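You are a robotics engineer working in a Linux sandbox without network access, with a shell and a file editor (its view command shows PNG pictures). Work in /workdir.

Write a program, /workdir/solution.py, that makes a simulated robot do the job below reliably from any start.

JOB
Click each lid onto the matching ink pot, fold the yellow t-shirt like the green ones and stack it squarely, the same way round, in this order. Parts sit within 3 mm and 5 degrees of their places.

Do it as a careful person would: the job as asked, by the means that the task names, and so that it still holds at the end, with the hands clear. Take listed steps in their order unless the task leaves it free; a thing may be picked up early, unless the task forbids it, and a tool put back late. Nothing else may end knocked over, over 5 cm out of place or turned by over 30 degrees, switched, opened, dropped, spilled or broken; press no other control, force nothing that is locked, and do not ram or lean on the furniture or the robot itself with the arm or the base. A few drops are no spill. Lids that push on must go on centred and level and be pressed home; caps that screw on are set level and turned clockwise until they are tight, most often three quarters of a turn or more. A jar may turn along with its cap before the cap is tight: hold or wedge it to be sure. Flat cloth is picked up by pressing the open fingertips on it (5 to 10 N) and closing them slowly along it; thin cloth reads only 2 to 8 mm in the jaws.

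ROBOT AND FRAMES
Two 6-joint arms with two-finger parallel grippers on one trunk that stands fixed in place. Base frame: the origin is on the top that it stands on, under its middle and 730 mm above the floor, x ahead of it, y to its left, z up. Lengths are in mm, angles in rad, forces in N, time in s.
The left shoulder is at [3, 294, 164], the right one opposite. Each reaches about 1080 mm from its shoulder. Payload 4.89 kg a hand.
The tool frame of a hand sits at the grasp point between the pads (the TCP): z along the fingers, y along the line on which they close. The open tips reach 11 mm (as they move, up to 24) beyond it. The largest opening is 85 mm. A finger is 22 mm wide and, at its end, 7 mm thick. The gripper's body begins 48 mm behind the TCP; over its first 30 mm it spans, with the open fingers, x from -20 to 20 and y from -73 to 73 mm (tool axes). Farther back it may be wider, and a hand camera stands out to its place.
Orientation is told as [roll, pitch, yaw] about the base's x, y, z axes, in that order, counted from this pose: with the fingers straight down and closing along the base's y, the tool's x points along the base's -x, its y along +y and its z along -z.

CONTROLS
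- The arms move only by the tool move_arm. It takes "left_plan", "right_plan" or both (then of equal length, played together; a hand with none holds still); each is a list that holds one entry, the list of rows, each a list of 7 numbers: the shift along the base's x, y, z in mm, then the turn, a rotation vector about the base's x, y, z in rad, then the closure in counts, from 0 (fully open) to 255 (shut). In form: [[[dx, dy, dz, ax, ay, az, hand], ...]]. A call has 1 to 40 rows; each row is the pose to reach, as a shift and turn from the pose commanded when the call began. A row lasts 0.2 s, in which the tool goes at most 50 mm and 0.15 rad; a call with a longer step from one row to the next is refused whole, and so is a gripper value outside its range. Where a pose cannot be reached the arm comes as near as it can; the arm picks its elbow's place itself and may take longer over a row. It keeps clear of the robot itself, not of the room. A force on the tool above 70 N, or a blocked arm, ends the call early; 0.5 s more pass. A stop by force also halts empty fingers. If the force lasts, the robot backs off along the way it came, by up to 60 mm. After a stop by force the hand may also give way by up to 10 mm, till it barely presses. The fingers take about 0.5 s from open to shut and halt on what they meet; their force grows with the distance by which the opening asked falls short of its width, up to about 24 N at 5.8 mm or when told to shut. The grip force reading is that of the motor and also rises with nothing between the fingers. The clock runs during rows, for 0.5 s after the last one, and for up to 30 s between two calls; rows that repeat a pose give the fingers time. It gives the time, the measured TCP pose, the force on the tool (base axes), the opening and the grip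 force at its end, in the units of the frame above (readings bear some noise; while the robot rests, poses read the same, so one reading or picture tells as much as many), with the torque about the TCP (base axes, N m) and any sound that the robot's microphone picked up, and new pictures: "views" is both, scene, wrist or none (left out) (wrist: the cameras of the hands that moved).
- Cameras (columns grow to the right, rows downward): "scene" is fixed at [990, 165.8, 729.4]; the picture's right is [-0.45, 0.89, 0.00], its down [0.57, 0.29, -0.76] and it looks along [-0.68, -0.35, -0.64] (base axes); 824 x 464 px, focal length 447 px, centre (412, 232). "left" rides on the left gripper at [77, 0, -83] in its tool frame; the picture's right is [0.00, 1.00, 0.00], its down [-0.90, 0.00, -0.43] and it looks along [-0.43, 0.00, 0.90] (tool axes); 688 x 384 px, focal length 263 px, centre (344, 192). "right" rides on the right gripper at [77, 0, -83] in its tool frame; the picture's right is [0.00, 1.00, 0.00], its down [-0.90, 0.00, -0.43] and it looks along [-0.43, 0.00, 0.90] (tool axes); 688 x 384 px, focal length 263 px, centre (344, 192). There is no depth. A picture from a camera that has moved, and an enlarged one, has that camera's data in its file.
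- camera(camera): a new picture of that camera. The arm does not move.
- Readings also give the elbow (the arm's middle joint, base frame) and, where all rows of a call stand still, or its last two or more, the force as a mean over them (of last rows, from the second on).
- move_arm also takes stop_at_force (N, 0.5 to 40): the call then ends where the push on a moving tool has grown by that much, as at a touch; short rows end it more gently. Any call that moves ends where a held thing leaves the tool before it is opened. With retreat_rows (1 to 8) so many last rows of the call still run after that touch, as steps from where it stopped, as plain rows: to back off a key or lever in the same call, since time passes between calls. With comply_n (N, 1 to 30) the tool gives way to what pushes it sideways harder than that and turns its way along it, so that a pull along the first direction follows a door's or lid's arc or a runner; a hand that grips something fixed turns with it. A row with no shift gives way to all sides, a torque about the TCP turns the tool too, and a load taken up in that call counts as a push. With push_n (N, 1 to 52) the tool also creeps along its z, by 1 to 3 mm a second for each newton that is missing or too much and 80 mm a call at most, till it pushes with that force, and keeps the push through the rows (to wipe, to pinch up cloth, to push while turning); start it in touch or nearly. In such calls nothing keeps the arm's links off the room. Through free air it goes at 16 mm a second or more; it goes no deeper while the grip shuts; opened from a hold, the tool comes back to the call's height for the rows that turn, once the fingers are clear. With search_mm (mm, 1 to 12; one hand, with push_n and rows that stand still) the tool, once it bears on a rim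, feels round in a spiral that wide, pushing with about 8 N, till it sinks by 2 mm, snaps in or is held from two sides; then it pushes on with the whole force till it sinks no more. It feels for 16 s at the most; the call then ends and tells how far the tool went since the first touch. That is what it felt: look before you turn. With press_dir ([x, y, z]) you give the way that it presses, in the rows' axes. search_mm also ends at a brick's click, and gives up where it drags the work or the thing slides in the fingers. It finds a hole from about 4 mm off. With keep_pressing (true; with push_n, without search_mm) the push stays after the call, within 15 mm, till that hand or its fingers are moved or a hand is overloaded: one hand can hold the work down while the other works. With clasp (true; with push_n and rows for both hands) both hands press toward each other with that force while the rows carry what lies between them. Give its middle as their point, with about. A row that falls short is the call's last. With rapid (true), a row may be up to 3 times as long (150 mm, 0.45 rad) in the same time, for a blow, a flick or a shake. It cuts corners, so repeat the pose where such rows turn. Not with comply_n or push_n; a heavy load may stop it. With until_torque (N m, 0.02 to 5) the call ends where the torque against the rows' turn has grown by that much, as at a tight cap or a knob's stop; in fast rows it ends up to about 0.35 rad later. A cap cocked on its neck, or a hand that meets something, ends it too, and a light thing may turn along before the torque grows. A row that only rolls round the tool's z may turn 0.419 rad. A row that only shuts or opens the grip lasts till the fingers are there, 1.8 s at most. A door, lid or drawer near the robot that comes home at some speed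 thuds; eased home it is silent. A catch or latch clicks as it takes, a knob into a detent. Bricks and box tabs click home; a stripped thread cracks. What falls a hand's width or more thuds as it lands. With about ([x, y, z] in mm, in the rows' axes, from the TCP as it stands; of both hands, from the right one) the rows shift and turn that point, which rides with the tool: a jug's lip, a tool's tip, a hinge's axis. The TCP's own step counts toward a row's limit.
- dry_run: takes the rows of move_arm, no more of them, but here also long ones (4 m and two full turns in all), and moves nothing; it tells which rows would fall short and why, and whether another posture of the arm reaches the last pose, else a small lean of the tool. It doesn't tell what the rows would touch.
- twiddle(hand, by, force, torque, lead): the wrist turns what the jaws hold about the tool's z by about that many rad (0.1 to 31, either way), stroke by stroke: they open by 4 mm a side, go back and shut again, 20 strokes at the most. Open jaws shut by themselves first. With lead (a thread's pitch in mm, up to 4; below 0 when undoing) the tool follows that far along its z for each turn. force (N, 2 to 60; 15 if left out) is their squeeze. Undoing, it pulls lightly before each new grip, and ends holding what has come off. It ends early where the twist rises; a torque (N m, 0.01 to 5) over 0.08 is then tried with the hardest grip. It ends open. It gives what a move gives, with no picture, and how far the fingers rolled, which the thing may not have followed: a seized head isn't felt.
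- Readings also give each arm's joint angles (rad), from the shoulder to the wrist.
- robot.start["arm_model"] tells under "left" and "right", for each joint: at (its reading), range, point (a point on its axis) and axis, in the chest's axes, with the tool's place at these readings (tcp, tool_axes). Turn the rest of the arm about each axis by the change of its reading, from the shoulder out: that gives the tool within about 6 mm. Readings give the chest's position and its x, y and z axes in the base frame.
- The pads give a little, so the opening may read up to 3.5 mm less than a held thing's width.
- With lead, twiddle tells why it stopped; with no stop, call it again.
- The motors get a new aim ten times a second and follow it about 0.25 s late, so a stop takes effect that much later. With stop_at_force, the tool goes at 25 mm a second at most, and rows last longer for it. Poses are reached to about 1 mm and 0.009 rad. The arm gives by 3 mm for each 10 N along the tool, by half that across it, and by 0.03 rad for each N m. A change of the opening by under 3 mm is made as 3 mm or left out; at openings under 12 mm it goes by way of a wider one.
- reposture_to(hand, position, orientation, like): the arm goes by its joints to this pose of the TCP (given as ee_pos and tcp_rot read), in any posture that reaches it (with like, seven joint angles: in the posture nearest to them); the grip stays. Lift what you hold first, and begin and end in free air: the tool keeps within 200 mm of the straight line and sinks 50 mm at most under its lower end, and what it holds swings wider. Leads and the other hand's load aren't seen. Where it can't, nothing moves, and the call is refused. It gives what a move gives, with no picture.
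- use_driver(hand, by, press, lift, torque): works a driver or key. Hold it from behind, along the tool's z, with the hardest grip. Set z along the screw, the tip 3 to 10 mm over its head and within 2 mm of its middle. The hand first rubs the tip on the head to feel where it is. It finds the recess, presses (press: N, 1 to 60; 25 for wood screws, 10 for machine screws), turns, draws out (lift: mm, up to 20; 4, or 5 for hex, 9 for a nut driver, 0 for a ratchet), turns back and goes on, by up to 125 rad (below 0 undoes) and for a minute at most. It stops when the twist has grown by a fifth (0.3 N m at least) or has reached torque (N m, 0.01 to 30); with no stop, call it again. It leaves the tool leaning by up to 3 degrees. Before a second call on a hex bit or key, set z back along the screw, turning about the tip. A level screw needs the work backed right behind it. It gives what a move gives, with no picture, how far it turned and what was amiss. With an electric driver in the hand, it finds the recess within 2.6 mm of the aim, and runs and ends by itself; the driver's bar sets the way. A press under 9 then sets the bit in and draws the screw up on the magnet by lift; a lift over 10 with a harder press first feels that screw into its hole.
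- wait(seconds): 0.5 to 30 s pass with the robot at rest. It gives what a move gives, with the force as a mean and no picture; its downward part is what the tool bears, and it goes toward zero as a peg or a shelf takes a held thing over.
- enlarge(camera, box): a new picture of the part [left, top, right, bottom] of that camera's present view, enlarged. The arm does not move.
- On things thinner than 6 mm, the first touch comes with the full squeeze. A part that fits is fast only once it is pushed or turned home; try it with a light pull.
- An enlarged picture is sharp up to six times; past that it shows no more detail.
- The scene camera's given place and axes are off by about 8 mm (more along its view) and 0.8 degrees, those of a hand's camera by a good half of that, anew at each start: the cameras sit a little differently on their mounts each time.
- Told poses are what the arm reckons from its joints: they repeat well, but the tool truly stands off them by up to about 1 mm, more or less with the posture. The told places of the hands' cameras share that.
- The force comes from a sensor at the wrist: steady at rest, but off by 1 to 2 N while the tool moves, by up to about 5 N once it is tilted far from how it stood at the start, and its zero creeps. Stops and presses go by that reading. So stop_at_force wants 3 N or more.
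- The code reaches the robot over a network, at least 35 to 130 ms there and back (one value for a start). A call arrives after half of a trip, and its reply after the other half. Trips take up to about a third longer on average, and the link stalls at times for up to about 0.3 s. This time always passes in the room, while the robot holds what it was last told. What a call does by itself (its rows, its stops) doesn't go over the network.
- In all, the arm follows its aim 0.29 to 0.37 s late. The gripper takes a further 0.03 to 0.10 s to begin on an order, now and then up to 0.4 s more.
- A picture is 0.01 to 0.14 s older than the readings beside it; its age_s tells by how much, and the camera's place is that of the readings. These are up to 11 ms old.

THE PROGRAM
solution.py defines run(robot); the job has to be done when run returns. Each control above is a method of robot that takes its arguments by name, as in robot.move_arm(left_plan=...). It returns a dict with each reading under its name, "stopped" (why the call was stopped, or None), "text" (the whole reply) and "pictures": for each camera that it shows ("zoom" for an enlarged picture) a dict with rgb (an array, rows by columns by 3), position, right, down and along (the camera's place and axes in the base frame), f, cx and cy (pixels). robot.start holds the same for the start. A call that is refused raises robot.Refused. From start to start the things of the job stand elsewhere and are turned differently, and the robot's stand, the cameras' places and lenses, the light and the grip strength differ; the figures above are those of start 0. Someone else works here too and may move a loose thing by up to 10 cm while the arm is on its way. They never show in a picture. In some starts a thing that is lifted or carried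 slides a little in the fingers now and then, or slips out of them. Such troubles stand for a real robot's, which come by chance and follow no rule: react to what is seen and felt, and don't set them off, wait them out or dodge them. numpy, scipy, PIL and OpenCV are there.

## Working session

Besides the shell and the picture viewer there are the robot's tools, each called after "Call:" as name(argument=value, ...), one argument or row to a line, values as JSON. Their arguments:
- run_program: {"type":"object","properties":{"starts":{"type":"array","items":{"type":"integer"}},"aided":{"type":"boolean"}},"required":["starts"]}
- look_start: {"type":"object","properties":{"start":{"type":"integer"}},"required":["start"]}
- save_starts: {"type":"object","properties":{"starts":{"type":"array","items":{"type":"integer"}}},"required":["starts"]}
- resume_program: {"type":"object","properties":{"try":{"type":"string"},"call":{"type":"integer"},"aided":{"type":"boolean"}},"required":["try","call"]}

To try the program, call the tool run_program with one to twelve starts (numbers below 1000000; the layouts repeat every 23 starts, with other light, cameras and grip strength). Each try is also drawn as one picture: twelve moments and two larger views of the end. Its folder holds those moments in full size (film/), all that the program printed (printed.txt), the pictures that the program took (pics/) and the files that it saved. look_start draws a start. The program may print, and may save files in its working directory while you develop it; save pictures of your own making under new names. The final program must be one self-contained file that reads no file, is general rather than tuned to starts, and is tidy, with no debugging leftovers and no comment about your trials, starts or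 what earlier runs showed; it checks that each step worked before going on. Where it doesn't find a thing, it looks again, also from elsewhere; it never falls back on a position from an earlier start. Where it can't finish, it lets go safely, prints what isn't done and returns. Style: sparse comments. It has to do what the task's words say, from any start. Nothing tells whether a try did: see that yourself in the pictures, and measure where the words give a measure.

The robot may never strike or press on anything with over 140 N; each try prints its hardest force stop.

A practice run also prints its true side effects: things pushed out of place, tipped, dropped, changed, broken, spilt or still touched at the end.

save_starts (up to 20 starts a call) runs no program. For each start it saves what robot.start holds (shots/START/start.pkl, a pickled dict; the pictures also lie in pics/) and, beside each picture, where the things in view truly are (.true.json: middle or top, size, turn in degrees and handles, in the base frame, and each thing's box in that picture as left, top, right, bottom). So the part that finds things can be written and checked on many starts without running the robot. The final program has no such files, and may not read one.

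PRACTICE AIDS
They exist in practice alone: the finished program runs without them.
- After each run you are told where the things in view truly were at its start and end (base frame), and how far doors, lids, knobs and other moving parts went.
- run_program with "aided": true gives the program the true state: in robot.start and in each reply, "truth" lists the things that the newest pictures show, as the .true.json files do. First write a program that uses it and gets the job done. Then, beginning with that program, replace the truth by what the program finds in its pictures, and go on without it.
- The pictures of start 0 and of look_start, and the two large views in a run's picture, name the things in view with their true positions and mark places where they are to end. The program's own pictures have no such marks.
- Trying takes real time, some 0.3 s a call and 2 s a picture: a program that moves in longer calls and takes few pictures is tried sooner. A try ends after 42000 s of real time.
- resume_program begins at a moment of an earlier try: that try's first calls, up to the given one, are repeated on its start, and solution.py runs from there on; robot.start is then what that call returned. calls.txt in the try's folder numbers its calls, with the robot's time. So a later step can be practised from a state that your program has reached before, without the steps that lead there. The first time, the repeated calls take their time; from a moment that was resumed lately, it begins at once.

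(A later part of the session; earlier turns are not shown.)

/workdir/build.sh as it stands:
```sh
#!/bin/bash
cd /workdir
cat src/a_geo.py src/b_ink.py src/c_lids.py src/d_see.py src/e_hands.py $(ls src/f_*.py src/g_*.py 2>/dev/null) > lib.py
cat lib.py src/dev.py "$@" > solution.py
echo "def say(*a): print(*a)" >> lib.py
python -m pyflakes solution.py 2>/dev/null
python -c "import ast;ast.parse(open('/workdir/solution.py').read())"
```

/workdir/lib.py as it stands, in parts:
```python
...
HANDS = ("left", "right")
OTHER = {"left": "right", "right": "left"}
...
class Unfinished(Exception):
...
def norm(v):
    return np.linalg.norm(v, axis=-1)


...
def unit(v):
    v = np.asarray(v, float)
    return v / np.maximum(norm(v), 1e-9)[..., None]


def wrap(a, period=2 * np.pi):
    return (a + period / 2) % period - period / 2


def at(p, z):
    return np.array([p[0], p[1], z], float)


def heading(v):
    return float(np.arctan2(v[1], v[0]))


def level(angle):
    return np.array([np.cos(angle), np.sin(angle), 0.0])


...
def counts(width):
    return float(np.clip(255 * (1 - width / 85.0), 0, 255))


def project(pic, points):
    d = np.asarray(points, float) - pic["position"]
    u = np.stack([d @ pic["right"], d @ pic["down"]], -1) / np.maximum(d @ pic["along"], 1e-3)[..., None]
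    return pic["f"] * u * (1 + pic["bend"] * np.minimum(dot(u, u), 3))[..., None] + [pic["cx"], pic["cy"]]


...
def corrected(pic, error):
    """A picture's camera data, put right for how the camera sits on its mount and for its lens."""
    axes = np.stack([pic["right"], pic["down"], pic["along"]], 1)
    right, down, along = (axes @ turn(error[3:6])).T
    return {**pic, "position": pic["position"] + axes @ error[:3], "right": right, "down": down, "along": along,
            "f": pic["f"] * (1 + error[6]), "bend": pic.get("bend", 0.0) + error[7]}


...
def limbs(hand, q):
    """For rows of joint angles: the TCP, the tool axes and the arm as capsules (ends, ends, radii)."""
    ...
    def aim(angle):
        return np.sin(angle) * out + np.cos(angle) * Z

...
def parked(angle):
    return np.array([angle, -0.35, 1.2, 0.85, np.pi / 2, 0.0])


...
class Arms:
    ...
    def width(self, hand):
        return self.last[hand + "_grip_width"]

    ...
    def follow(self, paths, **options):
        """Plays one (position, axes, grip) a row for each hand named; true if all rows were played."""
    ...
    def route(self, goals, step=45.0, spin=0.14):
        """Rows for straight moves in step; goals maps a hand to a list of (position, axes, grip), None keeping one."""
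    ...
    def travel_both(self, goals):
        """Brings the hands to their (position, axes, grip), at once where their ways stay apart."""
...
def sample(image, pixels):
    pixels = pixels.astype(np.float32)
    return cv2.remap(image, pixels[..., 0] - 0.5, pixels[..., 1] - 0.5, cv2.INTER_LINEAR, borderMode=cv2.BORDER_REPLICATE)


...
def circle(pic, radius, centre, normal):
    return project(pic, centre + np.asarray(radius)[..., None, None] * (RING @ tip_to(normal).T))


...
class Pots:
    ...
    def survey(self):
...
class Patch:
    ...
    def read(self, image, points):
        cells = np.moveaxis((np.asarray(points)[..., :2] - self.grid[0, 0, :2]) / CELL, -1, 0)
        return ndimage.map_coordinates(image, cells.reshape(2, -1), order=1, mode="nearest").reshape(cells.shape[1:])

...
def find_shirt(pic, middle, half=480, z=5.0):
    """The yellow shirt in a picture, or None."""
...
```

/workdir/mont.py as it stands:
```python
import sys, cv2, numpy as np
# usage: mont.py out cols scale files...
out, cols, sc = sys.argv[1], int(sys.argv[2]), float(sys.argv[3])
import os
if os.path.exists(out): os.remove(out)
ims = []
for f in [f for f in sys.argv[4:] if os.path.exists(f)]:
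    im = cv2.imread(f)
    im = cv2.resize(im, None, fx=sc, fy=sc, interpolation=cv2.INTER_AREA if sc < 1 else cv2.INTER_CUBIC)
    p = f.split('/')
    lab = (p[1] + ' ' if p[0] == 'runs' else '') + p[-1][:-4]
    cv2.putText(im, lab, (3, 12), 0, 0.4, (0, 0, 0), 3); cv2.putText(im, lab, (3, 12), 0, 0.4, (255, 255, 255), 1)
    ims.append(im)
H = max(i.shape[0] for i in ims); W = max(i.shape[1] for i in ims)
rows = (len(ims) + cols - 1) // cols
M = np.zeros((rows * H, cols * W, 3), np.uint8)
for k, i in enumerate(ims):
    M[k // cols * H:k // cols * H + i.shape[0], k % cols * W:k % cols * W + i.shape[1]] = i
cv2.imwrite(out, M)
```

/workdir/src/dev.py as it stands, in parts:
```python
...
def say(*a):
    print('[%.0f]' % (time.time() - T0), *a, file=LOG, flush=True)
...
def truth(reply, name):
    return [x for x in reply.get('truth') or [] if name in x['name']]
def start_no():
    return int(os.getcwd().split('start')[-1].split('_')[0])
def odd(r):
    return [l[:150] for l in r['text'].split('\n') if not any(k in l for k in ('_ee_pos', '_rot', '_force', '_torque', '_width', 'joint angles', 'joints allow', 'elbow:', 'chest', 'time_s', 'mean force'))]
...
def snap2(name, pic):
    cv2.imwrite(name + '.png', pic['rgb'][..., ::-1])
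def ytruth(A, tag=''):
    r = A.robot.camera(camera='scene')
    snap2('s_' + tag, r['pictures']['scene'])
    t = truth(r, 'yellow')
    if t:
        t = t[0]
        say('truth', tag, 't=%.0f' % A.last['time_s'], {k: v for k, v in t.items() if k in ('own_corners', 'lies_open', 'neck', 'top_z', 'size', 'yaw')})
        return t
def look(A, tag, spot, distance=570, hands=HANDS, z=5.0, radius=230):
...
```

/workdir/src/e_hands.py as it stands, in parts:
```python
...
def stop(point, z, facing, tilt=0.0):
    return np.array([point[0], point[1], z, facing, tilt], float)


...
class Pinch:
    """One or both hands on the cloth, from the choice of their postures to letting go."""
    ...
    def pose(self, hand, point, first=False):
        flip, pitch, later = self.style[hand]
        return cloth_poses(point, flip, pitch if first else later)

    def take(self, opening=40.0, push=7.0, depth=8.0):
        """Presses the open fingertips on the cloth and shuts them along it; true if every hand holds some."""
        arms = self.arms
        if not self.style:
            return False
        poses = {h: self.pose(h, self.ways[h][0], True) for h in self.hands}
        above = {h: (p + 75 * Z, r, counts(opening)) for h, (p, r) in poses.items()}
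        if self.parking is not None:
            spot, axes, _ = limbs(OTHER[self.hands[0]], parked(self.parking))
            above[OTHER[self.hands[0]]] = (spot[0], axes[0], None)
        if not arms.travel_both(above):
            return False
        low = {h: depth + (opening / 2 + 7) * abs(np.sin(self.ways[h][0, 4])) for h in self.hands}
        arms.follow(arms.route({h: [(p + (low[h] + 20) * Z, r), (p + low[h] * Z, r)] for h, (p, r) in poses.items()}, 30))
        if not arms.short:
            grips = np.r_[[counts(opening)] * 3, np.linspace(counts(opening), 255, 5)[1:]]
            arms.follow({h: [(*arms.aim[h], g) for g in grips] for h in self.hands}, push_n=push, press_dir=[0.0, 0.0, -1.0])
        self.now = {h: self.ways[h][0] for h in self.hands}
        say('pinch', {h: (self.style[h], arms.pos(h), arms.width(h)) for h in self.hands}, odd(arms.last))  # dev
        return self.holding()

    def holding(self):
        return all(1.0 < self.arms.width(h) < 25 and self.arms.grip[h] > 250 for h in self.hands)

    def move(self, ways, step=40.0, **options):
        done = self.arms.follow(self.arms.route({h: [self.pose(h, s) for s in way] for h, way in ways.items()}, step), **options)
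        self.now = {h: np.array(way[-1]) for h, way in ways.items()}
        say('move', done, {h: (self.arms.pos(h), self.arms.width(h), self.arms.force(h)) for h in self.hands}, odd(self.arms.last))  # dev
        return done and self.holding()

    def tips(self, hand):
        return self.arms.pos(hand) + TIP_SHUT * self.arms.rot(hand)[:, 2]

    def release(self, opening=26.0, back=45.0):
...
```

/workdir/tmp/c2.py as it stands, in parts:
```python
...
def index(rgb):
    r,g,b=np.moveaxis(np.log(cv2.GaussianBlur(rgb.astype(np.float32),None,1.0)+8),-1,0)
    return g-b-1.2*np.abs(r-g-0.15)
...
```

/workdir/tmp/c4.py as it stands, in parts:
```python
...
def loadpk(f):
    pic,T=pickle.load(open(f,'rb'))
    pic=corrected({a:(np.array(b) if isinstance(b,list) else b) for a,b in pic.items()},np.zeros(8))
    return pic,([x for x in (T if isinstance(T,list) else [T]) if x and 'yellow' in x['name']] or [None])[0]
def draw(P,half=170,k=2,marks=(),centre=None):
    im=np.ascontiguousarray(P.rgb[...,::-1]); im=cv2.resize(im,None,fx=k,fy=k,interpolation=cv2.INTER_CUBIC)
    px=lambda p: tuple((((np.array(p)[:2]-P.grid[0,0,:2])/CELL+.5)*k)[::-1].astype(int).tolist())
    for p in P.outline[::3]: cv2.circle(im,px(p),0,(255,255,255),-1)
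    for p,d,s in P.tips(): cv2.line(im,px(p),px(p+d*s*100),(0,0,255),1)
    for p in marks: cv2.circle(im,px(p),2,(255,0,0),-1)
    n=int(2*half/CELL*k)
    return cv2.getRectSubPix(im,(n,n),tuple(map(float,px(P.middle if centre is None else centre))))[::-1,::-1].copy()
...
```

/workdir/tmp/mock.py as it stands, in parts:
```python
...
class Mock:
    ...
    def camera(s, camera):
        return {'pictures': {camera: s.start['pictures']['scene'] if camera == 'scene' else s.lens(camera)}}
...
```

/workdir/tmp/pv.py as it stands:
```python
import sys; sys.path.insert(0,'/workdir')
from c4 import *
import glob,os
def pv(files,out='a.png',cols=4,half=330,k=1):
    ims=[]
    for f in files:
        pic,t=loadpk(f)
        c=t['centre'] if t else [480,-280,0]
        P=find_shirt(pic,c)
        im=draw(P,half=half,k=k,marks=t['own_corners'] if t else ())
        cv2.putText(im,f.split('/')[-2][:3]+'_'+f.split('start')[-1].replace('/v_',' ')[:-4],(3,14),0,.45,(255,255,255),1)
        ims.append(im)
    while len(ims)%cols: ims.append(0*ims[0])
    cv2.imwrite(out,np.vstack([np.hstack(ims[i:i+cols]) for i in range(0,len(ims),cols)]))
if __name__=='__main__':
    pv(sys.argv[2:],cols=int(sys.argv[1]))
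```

```bash
cd /workdir && tail -3 runs/020_start19/calls.txt | cut -c1-200; tail -2 runs/020_start12/calls.txt | cut -c1-100; tail -2 runs/020_start17/calls.txt | cut -c1-100;  tail -2 runs/020_start2/calls.txt | cut -c1-100
python - <<'E'
s=open('/workdir/src/e_hands.py').read()
old=s[s.index("    def take(self"):s.index("    def holding(self")]
new='''    def take(self, opening=40.0, sweep=0.0, push=7.0, depth=8.0):
        """Presses the open fingertips on the cloth and shuts them along it; true if every hand holds some.

        With a sweep of 1, the finger ahead in the facing stays where it is and the other one comes up to it."""
        arms = self.arms
        if not self.style:
            return False
        shift = {h: np.broadcast_to(sweep, len(self.hands))[k] * opening / 2 * level(self.ways[h][0, 3]) for k, h in enumerate(self.hands)}
        poses = {h: self.pose(h, self.ways[h][0] - np.r_[shift[h], 0, 0], True) for h in self.hands}
        above = {h: (p + 75 * Z, r, counts(opening)) for h, (p, r) in poses.items()}
        if self.parking is not None:
            spot, axes, _ = limbs(OTHER[self.hands[0]], parked(self.parking))
            above[OTHER[self.hands[0]]] = (spot[0], axes[0], None)
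        if not arms.travel_both(above):
            return False
        low = {h: depth + (opening / 2 + 7) * abs(np.sin(self.ways[h][0, 4])) for h in self.hands}
        arms.follow(arms.route({h: [(p + (low[h] + 20) * Z, r), (p + low[h] * Z, r)] for h, (p, r) in poses.items()}, 30))
        if not arms.short:
            n = int(np.ceil(opening / 11))
            shut = np.clip((np.arange(n + 3) - 2) / n, 0, 1)
            ahead = np.clip(shut + (np.arange(n + 3) > 1) / n, 0, 1)
            arms.follow({h: [(arms.aim[h][0] + a * shift[h], arms.aim[h][1], counts(opening * (1 - s))) for a, s in zip(ahead, shut)]
                         for h in self.hands}, push_n=push, press_dir=[0.0, 0.0, -1.0])
        self.now = {h: self.ways[h][0] for h in self.hands}
        say('pinch', {h: (self.style[h], self.tips(h), arms.width(h)) for h in self.hands}, odd(arms.last))  # dev
        return self.holding()

'''
s=s.replace(old,new)
open('/workdir/src/e_hands.py','w').write(s)
s=open('/workdir/src/dev.py').read()
s+='''def peek(A, tag, spot, half=260):
    pic = A.robot.camera(camera='scene')['pictures']['scene']
    pic = corrected(pic, np.zeros(8)); spot = np.array(spot, float)
    size = np.clip(pic['f'] * half / ((spot - pic['position']) @ pic['along']), 40, 230) * np.array([824 / 464, 1])
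    m = np.clip(project(pic, spot), size, [824, 464] - size)
    snap2('z_' + tag, A.robot.enlarge(camera='scene', box=[int(v) for v in (*(m - size), *(m + size))])['pictures']['zoom'])
'''
open('/workdir/src/dev.py','w').write(s)
E
cat > src/x3.py <<'E'
def frame(S, t):
    oc = np.array(t['own_corners']); neck = at(t['neck'], 0)
    a = unit(at(neck - oc[:2].mean(0), 0)); n = np.cross(Z, a)
    o = S.outline * [1, 1, 0]
    hem = {s: o[np.argmax(o @ (s * n - a))] for s in (1, -1)}
    mid = (hem[1] + hem[-1]) / 2
    a = unit(neck - mid); n = np.cross(Z, a)
    cuff = {s: o[np.argmax(o @ (0.9 * s * n + 0.45 * a))] for s in (1, -1)}
    return mid, a, n, hem, cuff, neck

def arc(p, q, f, rise, z=15, tilt=0.6):
    out = [stop(p, 0, f)]
    for u in (0.25, 0.5, 0.75):
        out.append(stop(p + (q - p) * (1 - np.cos(np.pi * u)) / 2, rise * np.sin(np.pi * u) + z * u, f, tilt * u))
    return out + [stop(q, z, f, tilt)]

def both(A, w1, w2, inward=0.0):
    P = min((Pinch(A, dict(zip(hs, (w1, w2))), inward) for hs in (HANDS, HANDS[::-1])), key=lambda P: P.cost)
    say('cost', P.cost, P.hands)
    return P

def play(P, step=30):
    return P.move({h: w[1:] for h, w in P.ways.items()}, step)

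def run(robot):
    A = Arms(robot); s0 = start_no()
    Pots(A).survey()
    t = ytruth(A, 'start')
    pile = max(truth(robot.camera(camera='scene'), 'green t') or [dict(centre=[0, 0, 0])], key=lambda x: x['centre'][2])
    S, t = look(A, '0', t['centre'])
    mid, a, n, hem, cuff, neck = frame(S, t)
    # cuff stretch
    w = []
    for s in (1, -1):
        f = heading(-s * n); p = cuff[s] - 30 * s * n - 14 * a
        w.append([stop(p, 0, f), stop(p, 22, f), stop(neck - 95 * a + s * 225 * n, 22, f)])
    P = both(A, *w)
    if P.take(38, 1):
        P.move({h: x[1:2] for h, x in P.ways.items()})
        P.move({h: x[2:] for h, x in P.ways.items()}, 6, stop_at_force=3.5)
        P.move({h: [stop(P.tips(h) + 3 * level(x[0][3]), 8, x[0][3], -0.4)] for h, x in P.ways.items()})
    P.release()
    S, t = look(A, '1', t['centre'])
    mid, a, n, hem, cuff, neck = frame(S, t)
    W = 88
    for k, s in enumerate((1, -1)):
        f = heading(-s * n); w = []
        for p, z in ((cuff[s] - 34 * s * n - 18 * a, 14 + 6 * k), (hem[s] - 28 * s * n + 16 * a, 12)):
            d = (p - mid) @ (s * n) - W
            w.append(arc(p, p - (2 * d - 2) * s * n, f, 0.8 * d + 8, z))
        P = both(A, *w)
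        if P.take(38, 1):
            play(P, 22)
            peek(A, 'side%d' % k, t['centre'])
        P.release()
        S, t = look(A, 'side%d' % k, t['centre'])
    mid, a, n, hem, cuff, neck = frame(S, t)
    L = (S.outline @ a).max() - mid @ a
    say('length', L)
    if s0 in (19, 17):
        p = mid + 36 * a
        w = arc(p, mid + (L - 36 - 22) * a, heading(a), 125, 28)
        P = min((Pinch(A, {h: w}) for h in HANDS), key=lambda P: P.cost)
    else:
        P = both(A, *[arc(mid + 36 * a + s * 62 * n, mid + (L - 36 - 22) * a + s * 62 * n, heading(a), 125, 28) for s in (1, -1)], 0.5)
    if P.take(50, 1, depth=14):
        play(P, 35)
        peek(A, 'half', t['centre'])
    P.release(30)
    S, t = look(A, 'half', mid + 310 * a, 400, radius=150)
    say(t)
    along, side = S.outline @ a, S.outline @ n
    L = along.max() - along.min()
    edge = along.max() * a + np.median(S.points @ n) * n
    p = edge - 50 * a; f = heading(-a)
    c = at(pile['centre'], 0); u = level(np.radians(pile['yaw'] - 90))
    ways = []
    for turn_ in (1, -1):
        g = f + wrap(heading(u) - f - turn_ * np.pi) + turn_ * np.pi + turn_ * 0
        g = f + wrap(heading(-u) - f - turn_ * np.pi) + turn_ * np.pi
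        H = L - 50
        top = p - H * a
        w = [stop(p, 0, f), stop(p - 0.25 * H * a, 0.6 * H, f), stop(top, H + 90, f), stop((top + c) / 2, H + 100, (f + g) / 2), stop(c + 125 * u, H + 80, g), stop(c + (L / 2) * u, H + 45, g),
             stop(c + (L / 2 - 0.55 * H) * u, 0.7 * H + 48, g, 0.3), stop(c + (L / 2 - H) * u, 62, g, 0.6)]
        ways.append(Pinch(A, {'right': w}))
    P = min(ways, key=lambda P: P.cost); say('cost', [x.cost for x in ways], L)
    if P.take(70, 1, 9, depth=26):
        w = P.ways['right']
        P.move({'right': w[1:5]}, 35)
        peek(A, 'hang', P.tips('right') - 100 * Z)
        P.move({'right': w[5:]}, 20)
        peek(A, 'laid', c + 50 * Z, 200)
    P.release(36)
    S, t = look(A, 'end', c, 400, ('right',), 50, 150)
    say(t)
    peek(A, 'end', c + 50 * Z, 170)
E
./build.sh src/x3.py
```

```text
47 126.9 s move_arm
48 129.9 s move_arm
49 130.0 s camera
48 149.5 s move_arm
49 149.6 s camera
47 115.0 s move_arm
48 115.0 s camera
47 124.8 s move_arm
48 124.9 s camera
```

Call:
resume_program(
  try="020_start19",
  call=48,
  aided=true,
)

```text
start 19: the program crashed; ended at 283 s after 62 calls; force stops 0; side effects: none; picture: runs/021_start19/film.png
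truly, at the start (base frame, mm): ink pot strip middle [393.0, 76.0, 21.0], turned -80.0 degrees; green pot lid middle [488.0, 225.0, 9.0], turned -116.0 degrees; blue pot lid middle [672.0, 122.0, 10.0], turned 66.0 degrees; red pot lid middle [352.0, 210.0, 9.0], turned 179.0 degrees; purple pot lid middle [607.0, 94.0, 11.0], turned 56.0 degrees; black pot lid middle [667.0, 209.0, 9.0], turned -73.0 degrees; yellow t-shirt middle [273.0, -591.0, 33.0], its own corners (two of the hem, then the upper outer ends) [[229.0, -567.0, 1.0], [293.0, -581.0, 1.0], [360.0, -588.0, 1.0], [203.0, -618.0, 1.0]], the middle of its top edge [316.0, -595.0, 39.0], 18% lying open; folded green t-shirt middle [559.0, -629.0, 31.0], turned 95.0 degrees; folded green t-shirt middle [559.0, -635.0, 10.0], turned 92.0 degrees; inking mat middle [510.0, 139.0, 3.0], turned 87.0 degrees
truly, at the end (base frame, mm): ink pot strip middle [393.0, 76.0, 21.0], turned -80.0 degrees; green pot lid middle [488.0, 225.0, 9.0], turned -116.0 degrees; blue pot lid middle [672.0, 122.0, 10.0], turned 66.0 degrees; red pot lid middle [352.0, 210.0, 9.0], turned 179.0 degrees; purple pot lid middle [607.0, 94.0, 11.0], turned 56.0 degrees; black pot lid middle [667.0, 209.0, 9.0], turned -73.0 degrees; yellow t-shirt middle [411.0, -223.0, 19.0], its own corners (two of the hem, then the upper outer ends) [[408.0, -144.0, 27.0], [439.0, -258.0, 13.0], [367.0, -161.0, 8.0], [413.0, -250.0, 18.0]], the middle of its top edge [295.0, -227.0, 2.0], 24% lying open
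Traceback (most recent call last):
  File "solution.py", line 1356, in run
    c = at(pile['centre'], 0); u = level(np.radians(pile['yaw'] - 90))
                                                    ~~~~^^^^^^^
KeyError: 'yaw'
```

Call:
resume_program(
  try="020_start2",
  call=47,
  aided=true,
)

```text
start 2: the program crashed; ended at 193 s after 32 calls; force stops 0; side effects: none; picture: runs/022_start2/film.png
truly, at the start (base frame, mm): ink pot strip middle [571.0, 111.0, 21.0], turned 107.0 degrees; green pot lid middle [486.0, 173.0, 11.0], turned 107.0 degrees; blue pot lid middle [697.0, 220.0, 11.0], turned -17.0 degrees; red pot lid middle [426.0, 154.0, 11.0], turned 107.0 degrees; purple pot lid middle [607.0, 210.0, 11.0], turned 107.0 degrees; black pot lid middle [547.0, 191.0, 11.0], turned 107.0 degrees; yellow t-shirt middle [323.0, -590.0, 33.0], its own corners (two of the hem, then the upper outer ends) [[276.0, -573.0, 1.0], [342.0, -577.0, 1.0], [409.0, -574.0, 1.0], [258.0, -628.0, 1.0]], the middle of its top edge [367.0, -587.0, 39.0], 18% lying open; inking mat middle [559.0, 151.0, 3.0], turned 107.0 degrees; folded green t-shirt middle [611.0, -579.0, 31.0], turned 93.0 degrees; folded green t-shirt middle [612.0, -584.0, 10.0], turned 90.0 degrees
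truly, at the end (base frame, mm): ink pot strip middle [571.0, 111.0, 21.0], turned 107.0 degrees; green pot lid middle [486.0, 173.0, 11.0], turned 107.0 degrees; blue pot lid middle [697.0, 220.0, 11.0], turned -17.0 degrees; red pot lid middle [426.0, 154.0, 11.0], turned 107.0 degrees; purple pot lid middle [607.0, 210.0, 11.0], turned 107.0 degrees; black pot lid middle [547.0, 191.0, 11.0], turned 107.0 degrees; yellow t-shirt middle [519.0, -222.0, 6.0], its own corners (two of the hem, then the upper outer ends) [[691.0, -43.0, 26.0], [683.0, -348.0, 11.0], [441.0, -463.0, 9.0], [403.0, -8.0, 11.0]], the middle of its top edge [345.0, -244.0, 2.0], 83% lying open; folded green t-shirt middle [611.0, -579.0, 31.0], turned 93.0 degrees; folded green t-shirt middle [612.0, -584.0, 10.0], turned 90.0 degrees
Traceback (most recent call last):
  File "solution.py", line 1332, in run
    if P.take(38, 1):
       ~~~~~~^^^^^^^
  File "solution.py", line 1191, in take
    if not arms.travel_both(above):
           ~~~~~~~~~~~~~~~~^^^^^^^
  File "solution.py", line 346, in travel_both
    ways = {h: free_way(h, self.aim[h], goal[:2], None) for h, goal in goals.items()}
               ~~~~~~~~^^^^^^^^^^^^^^^^^^^^^^^^^^^^^^^^
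  File "solution.py", line 221, in free_way
    ways = [np.vstack([q0, joints(hand, *between(start, goal, 10.0, 0.03))]), line(q0, q1)]
                                                                              ~~~~^^^^^^^^
  File "solution.py", line 219, in line
    return np.linspace(a, b, int(np.abs(b - a).max() / 0.025) + 2)
                             ~~~^^^^^^^^^^^^^^^^^^^^^^^^^^^^^
ValueError: cannot convert float NaN to integer
```

```bash
cd /workdir; ls -lt --time-style=full-iso runs/ | head -4; ls -l --time-style=full-iso runs/02[12]*/solution.py runs/02[12]*/log.txt
```

```text
total 280
drwxr-xr-x 4 agent agent 4096 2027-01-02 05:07:17.802977648 +0000 022_start2
drwxr-xr-x 4 agent agent 4096 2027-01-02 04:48:08.846935654 +0000 021_start19
drwxr-xr-x 4 agent agent 4096 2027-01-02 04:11:05.950854409 +0000 020_start12
-rw-r--r-- 1 agent agent  3416 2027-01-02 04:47:52.410935053 +0000 runs/021_start19/log.txt
-rw-r--r-- 1 agent agent 70536 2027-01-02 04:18:16.402870142 +0000 runs/021_start19/solution.py
-rw-r--r-- 1 agent agent  1516 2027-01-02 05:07:03.302977118 +0000 runs/022_start2/log.txt
-rw-r--r-- 1 agent agent 70536 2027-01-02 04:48:51.263461872 +0000 runs/022_start2/solution.py
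```

```bash
cd /workdir/tmp && sed 's/array//g' ../runs/021_start19/log.txt | grep -v "study\|truth" | cut -c1-250; grep cost ../runs/022_start2/log.txt; python pv.py 4 ../runs/021_start19/v_{0,1,side0,side1,half}.pkl ../runs/022_start2/v_{0,1}.pkl; cd ..; python mont.py tmp/b.png 3 0.6 runs/021_start19/z_{side0,side1,half}.png
```

```text
[1082] look 0 left t=186 {'top_z': 32.0, 'own_corners': [[668.0, -68.0, 13.0], [665.0, -352.0, 11.0], [373.0, -436.0, 10.0], [391.0, -44.0, 13.0]], 'lies_open': 0.82, 'neck': [297.0, -226.0, 2.0]}
[1082] cost 0.41092753230315177 ['right', 'left']
[1185] pinch {'right': (([0., 0., 0.]), ([ 392.7, -414.5,    1.9]), 3.2), 'left': (([1., 0., 0.]), ([386.1, -52.7,   2.8]), 3.2)} []
[1197] move True {'right': (([ 392. , -414. ,   47.8]), 3.2, ([-0.6,  0. , -0.7])), 'left': (([385.2, -51.9,  45.4]), 3.2, ([-0.3,  0.8,  0.2]))} []
[1227] move True {'right': (([ 401.1, -446.7,   47.9]), 3.2, ([-0.5,  0.5, -0.4])), 'left': (([381.3,   3.5,  45.1]), 3.2, ([-0.2, -0.9,  0.3]))} []
[1243] move True {'right': (([ 400.8, -453.2,   32.8]), 3.2, ([-0.3,  0.1, -0.2])), 'left': (([380.5,  10.4,  29.9]), 3.2, ([-0.7, -0.5,  1.2]))} []
[1259] look 1 left t=210 {'top_z': 24.0, 'own_corners': [[642.0, -60.0, 12.0], [653.0, -341.0, 11.0], [383.0, -460.0, 14.0], [390.0, 5.0, 8.0]], 'lies_open': 0.84, 'neck': [301.0, -226.0, 2.0]}
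[1259] cost 2.117119721016926 ['right', 'left']
[1307] pinch {'right': (([0. , 0. , 0.3]), ([ 395.2, -425.7,    2.8]), 3.6), 'left': (([0. , 0.6, 0.3]), ([ 658.3, -328.5,    9. ]), 4.3)} []
[1394] move True {'right': (([ 375.1, -178.1,   33.1]), 3.2, ([-0.6, -0.3,  0.3])), 'left': (([ 644.8, -235.1,   34.2]), 4.1, ([-0.9, -1.5,  5. ]))} []
[1436] look side0 left t=234 {'top_z': 44.0, 'own_corners': [[647.0, -59.0, 12.0], [662.0, -225.0, 21.0], [369.0, -169.0, 20.0], [390.0, 5.0, 8.0]], 'lies_open': 0.62, 'neck': [300.0, -225.0, 2.0]}
[1436] cost 3.023950635084564 ['right', 'left']
[1587] pinch {'right': (([ 1. ,  0. , -0.3]), ([388.5, -15.4,   2.9]), 3.6), 'left': (([ 1. ,  0. , -0.3]), ([640.2, -71.3,   3.7]), 3.6)} []
[1655] move True {'right': (([ 404.5, -258.6,   41.5]), 3.6, ([ 0.3,  0.4, -0.2])), 'left': (([ 644.2, -163.9,   33. ]), 3.2, ([-0.5, -0.3, -0.1]))} []
[1684] look side1 left t=267 {'top_z': 44.0, 'own_corners': [[676.0, -155.0, 14.0], [664.0, -227.0, 20.0], [371.0, -161.0, 9.0], [417.0, -248.0, 22.0]], 'lies_open': 0.43, 'neck': [298.0, -227.0, 2.0]}
[1684] length 391.28717108883234
[1710] pinch {'left': (([ 0. ,  0. , -0.3]), ([ 636.3, -190.2,    3.2]), 3.6)} []
[1754] move True {'left': (([ 324.8, -221.7,   48.3]), 3.2, ([-0.9, -0.5,  1. ]))} []
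[1775] look half left t=282 {'top_z': 81.0, 'own_corners': [[408.0, -144.0, 27.0], [439.0, -258.0, 13.0], [367.0, -161.0, 8.0], [413.0, -250.0, 18.0]], 'lies_open': 0.24, 'neck': [295.0, -227.0, 2.0]}
[1775] {'name': 'yellow t-shirt', 'centre': [411.0, -223.0, 19.0], 'corners': [[313.0, -157.0, 20.0], [300.0, -303.0, 8.0], [502.0, -295.0, 31.0], [476.0, -133.0, 18.0]], 'top_z': 81.0, 'own_corners': [[408.0, -144.0, 27.0], [439.0, -258.0, 13.0], [3
[891] cost 0.4523369614926458 ['right', 'left']
[1091] cost 2.6624324804038375 ['right', 'left']
```

View /workdir/tmp/a.png

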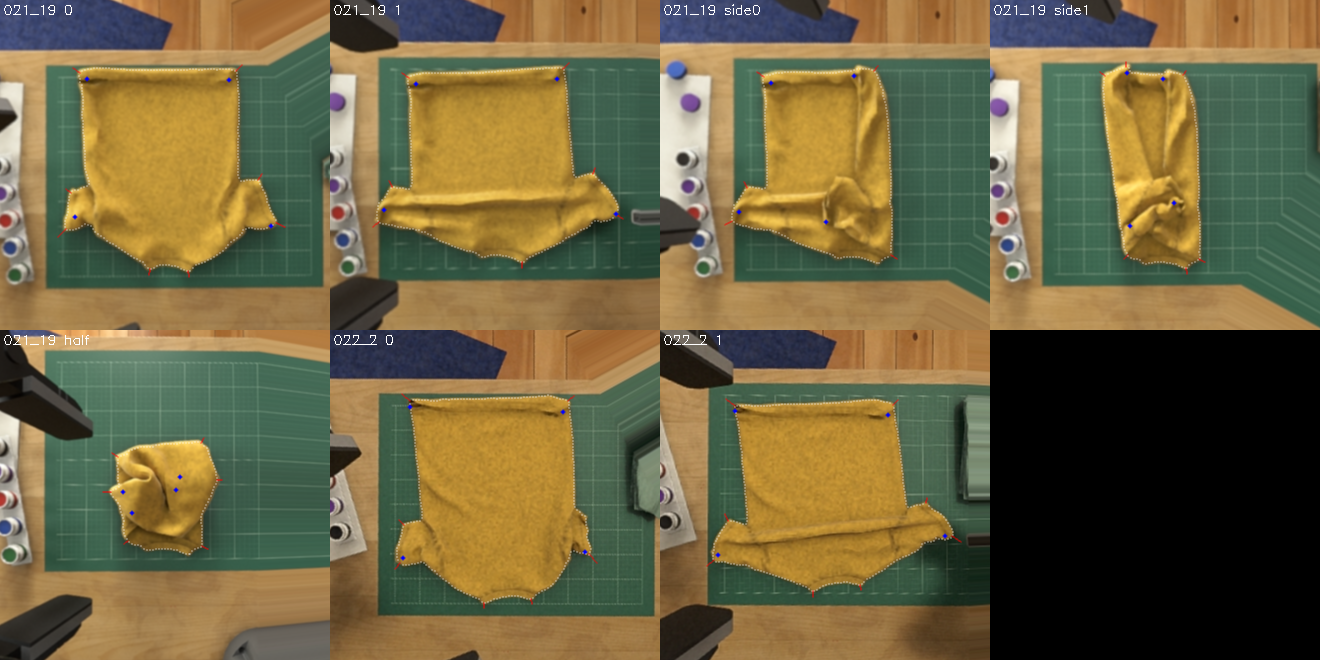

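View /workdir/tmp/b.png

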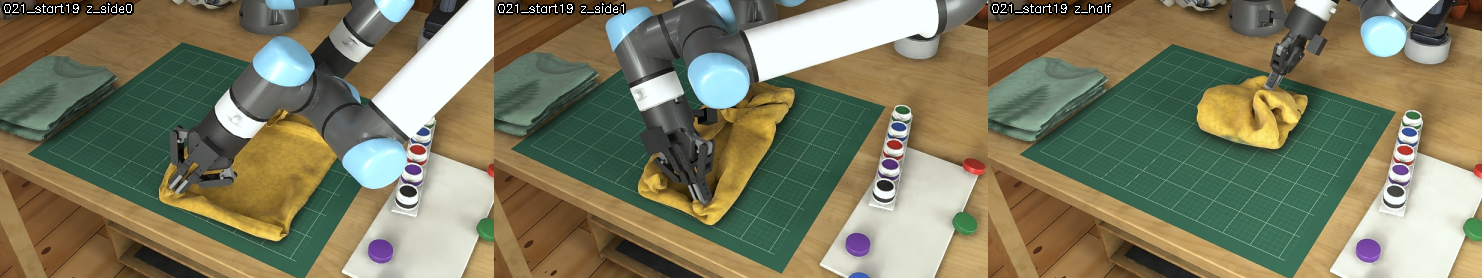

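```bash
cd /workdir
ls runs/009_start4 runs/010_start0 runs/011_start0 runs/008_start4 | tr '\n' ' '; grep -o "lies_open': [0-9.]*" runs/0{08,09,10,11}*/log.txt | awk -F': ' '$2>0.8' | sort -t: -k3 | tail -8
```

```text
runs/008_start4: calls.txt film film.png h0.png h1.png h2.png h3.png h4.png h5.png h6.png hang.pkl log.txt n1.png pics printed.txt s1.png solution.py v0.pkl v0.png v1.pkl v1.png v2.pkl v2.png  runs/009_start4: calls.txt dry.pkl film film.png log.txt pics printed.txt solution.py  runs/010_start0: a.png b.png c.png calls.txt d.png e.png f.png f2.png film film.png g.png h.png i10.png i20.png i30.png i45.png k.png l.png log.txt pics printed.txt solution.py  runs/011_start0: calls.txt film film.png j0.png j1.png j2.png j3.png j4.png log.txt m0.png m1.png m2.png m3.png m4.png pics printed.txt solution.py up0.png up1.png up2.png up3.png up4.png 
```

```bash
cd /workdir/tmp && python - <<'E'
from c4 import *
import glob
best=[]
for f in glob.glob('../runs/00[3-8]*/v*.pkl'):
    try:
        pic,t=loadpk(f)
    except Exception as e: continue
    if t and t['lies_open']>0.8: best.append((t['lies_open'],f))
best.sort(reverse=True); print(best)
ims=[]
for f in [b[1] for b in best[:2]]+['../runs/021_start19/v_1.pkl']:
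    pic,t=loadpk(f); P=find_shirt(pic,t['centre'],z=3); oc=np.array(t['own_corners']); neck=at(t['neck'],0)
    a=unit(at(neck-oc[:2].mean(0),0)); n=np.cross(Z,a)
    u,v=np.meshgrid(np.arange(30,-470,-1.),np.arange(260,-260,-1.),indexing='ij'); g=neck+u[...,None]*a+v[...,None]*n+3*Z
    im=np.ascontiguousarray(sample(pic['rgb'],project(pic,g))[...,::-1])
    for y in range(30,500,50):
        for x in range(10,520,50): cv2.drawMarker(im,(x,y),(255,255,255) if x!=260 else (0,0,255),0,5)
    for c in oc: cv2.circle(im,(int(260-(c-neck)@n),int(30-(c-neck)@a)),2,(255,0,0),-1)
    ims.append(im); print(P.area)
cv2.imwrite('a.png',np.hstack(ims))
E
```

```text
[(0.85, '../runs/008_start12/v2.pkl')]
130748.0
127364.0
```

View /workdir/tmp/a.png

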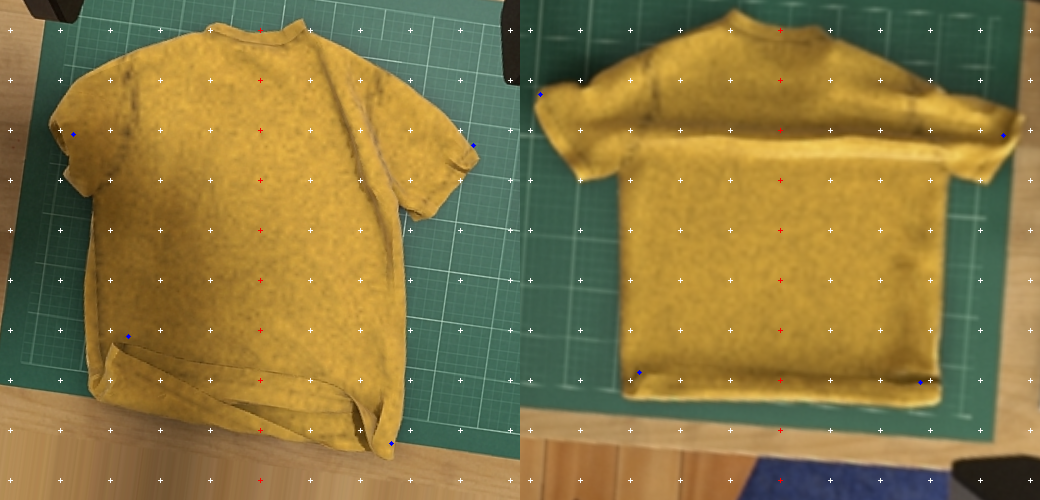

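```bash
cd /workdir/tmp && python - <<'E'
from c4 import *
ims=[]
for r,s in [(20,2),(20,8),(20,13),(20,19),(20,1),(20,17),(20,4),(20,12),(19,12),(19,17)]:
    pic,t=loadpk('../runs/0%d_start%d/v_1.pkl'%(r,s)); P=find_shirt(pic,t['centre'],z=10); oc=np.array(t['own_corners'])
    c=oc[2]+[20,40,0]; im=draw(P,half=150,k=2,centre=c)
    for k,p in enumerate(oc): cv2.putText(im,str(k),(int(150-(p-c)[1])-4,int(150-(p-c)[0])+4),0,.45,(255,0,0),1)
    ims.append(im); print(r,s,[(round(norm(x[0]-oc[3])),round(norm(x[0]-oc[2])),round(x[2],2)) for x in P.tips()])
cv2.imwrite('a.png',np.vstack([np.hstack(ims[:5]),np.hstack(ims[5:])]))
E
```

```text
20 2 [(363, 66, np.float64(0.13)), (399, 17, np.float64(0.15)), (164, 308, np.float64(0.1)), (32, 393, np.float64(0.11)), (33, 433, np.float64(0.26)), (191, 223, np.float64(0.09)), (244, 171, np.float64(0.1)), (326, 109, np.float64(0.14))]
20 8 [(392, 40, np.float64(0.16)), (382, 51, np.float64(0.14)), (28, 440, np.float64(0.32)), (216, 209, np.float64(0.1)), (255, 173, np.float64(0.11)), (358, 95, np.float64(0.15))]
20 13 [(367, 64, np.float64(0.14)), (402, 17, np.float64(0.2)), (30, 422, np.float64(0.28)), (199, 214, np.float64(0.1)), (325, 113, np.float64(0.16))]
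20 19 [(399, 18, np.float64(0.17)), (22, 390, np.float64(0.17)), (33, 424, np.float64(0.3)), (201, 207, np.float64(0.09)), (338, 101, np.float64(0.15))]
20 1 [(356, 139, np.float64(0.25)), (301, 15, np.float64(0.18)), (32, 316, np.float64(0.26)), (274, 258, np.float64(0.16))]
20 17 [(347, 166, np.float64(0.15)), (373, 14, np.float64(0.2)), (335, 35, np.float64(0.09)), (243, 127, np.float64(0.12)), (201, 170, np.float64(0.19)), (30, 391, np.float64(0.26)), (54, 329, np.float64(0.12)), (273, 279, np.float64(0.17))]
20 4 [(381, 24, np.float64(0.21)), (322, 151, np.float64(0.16)), (32, 417, np.float64(0.3))]
20 12 [(382, 23, np.float64(0.18)), (330, 164, np.float64(0.16)), (37, 421, np.float64(0.31))]
19 12 [(307, 18, np.float64(0.11)), (305, 38, np.float64(0.16)), (273, 82, np.float64(0.12)), (26, 292, np.float64(0.15)), (31, 328, np.float64(0.26)), (177, 162, np.float64(0.27)), (255, 83, np.float64(0.13))]
19 17 [(305, 18, np.float64(0.1)), (303, 36, np.float64(0.19)), (269, 80, np.float64(0.11)), (79, 227, np.float64(0.16)), (61, 240, np.float64(0.12)), (28, 315, np.float64(0.34)), (162, 178, np.float64(0.12)), (224, 123, np.float64(0.12))]
```

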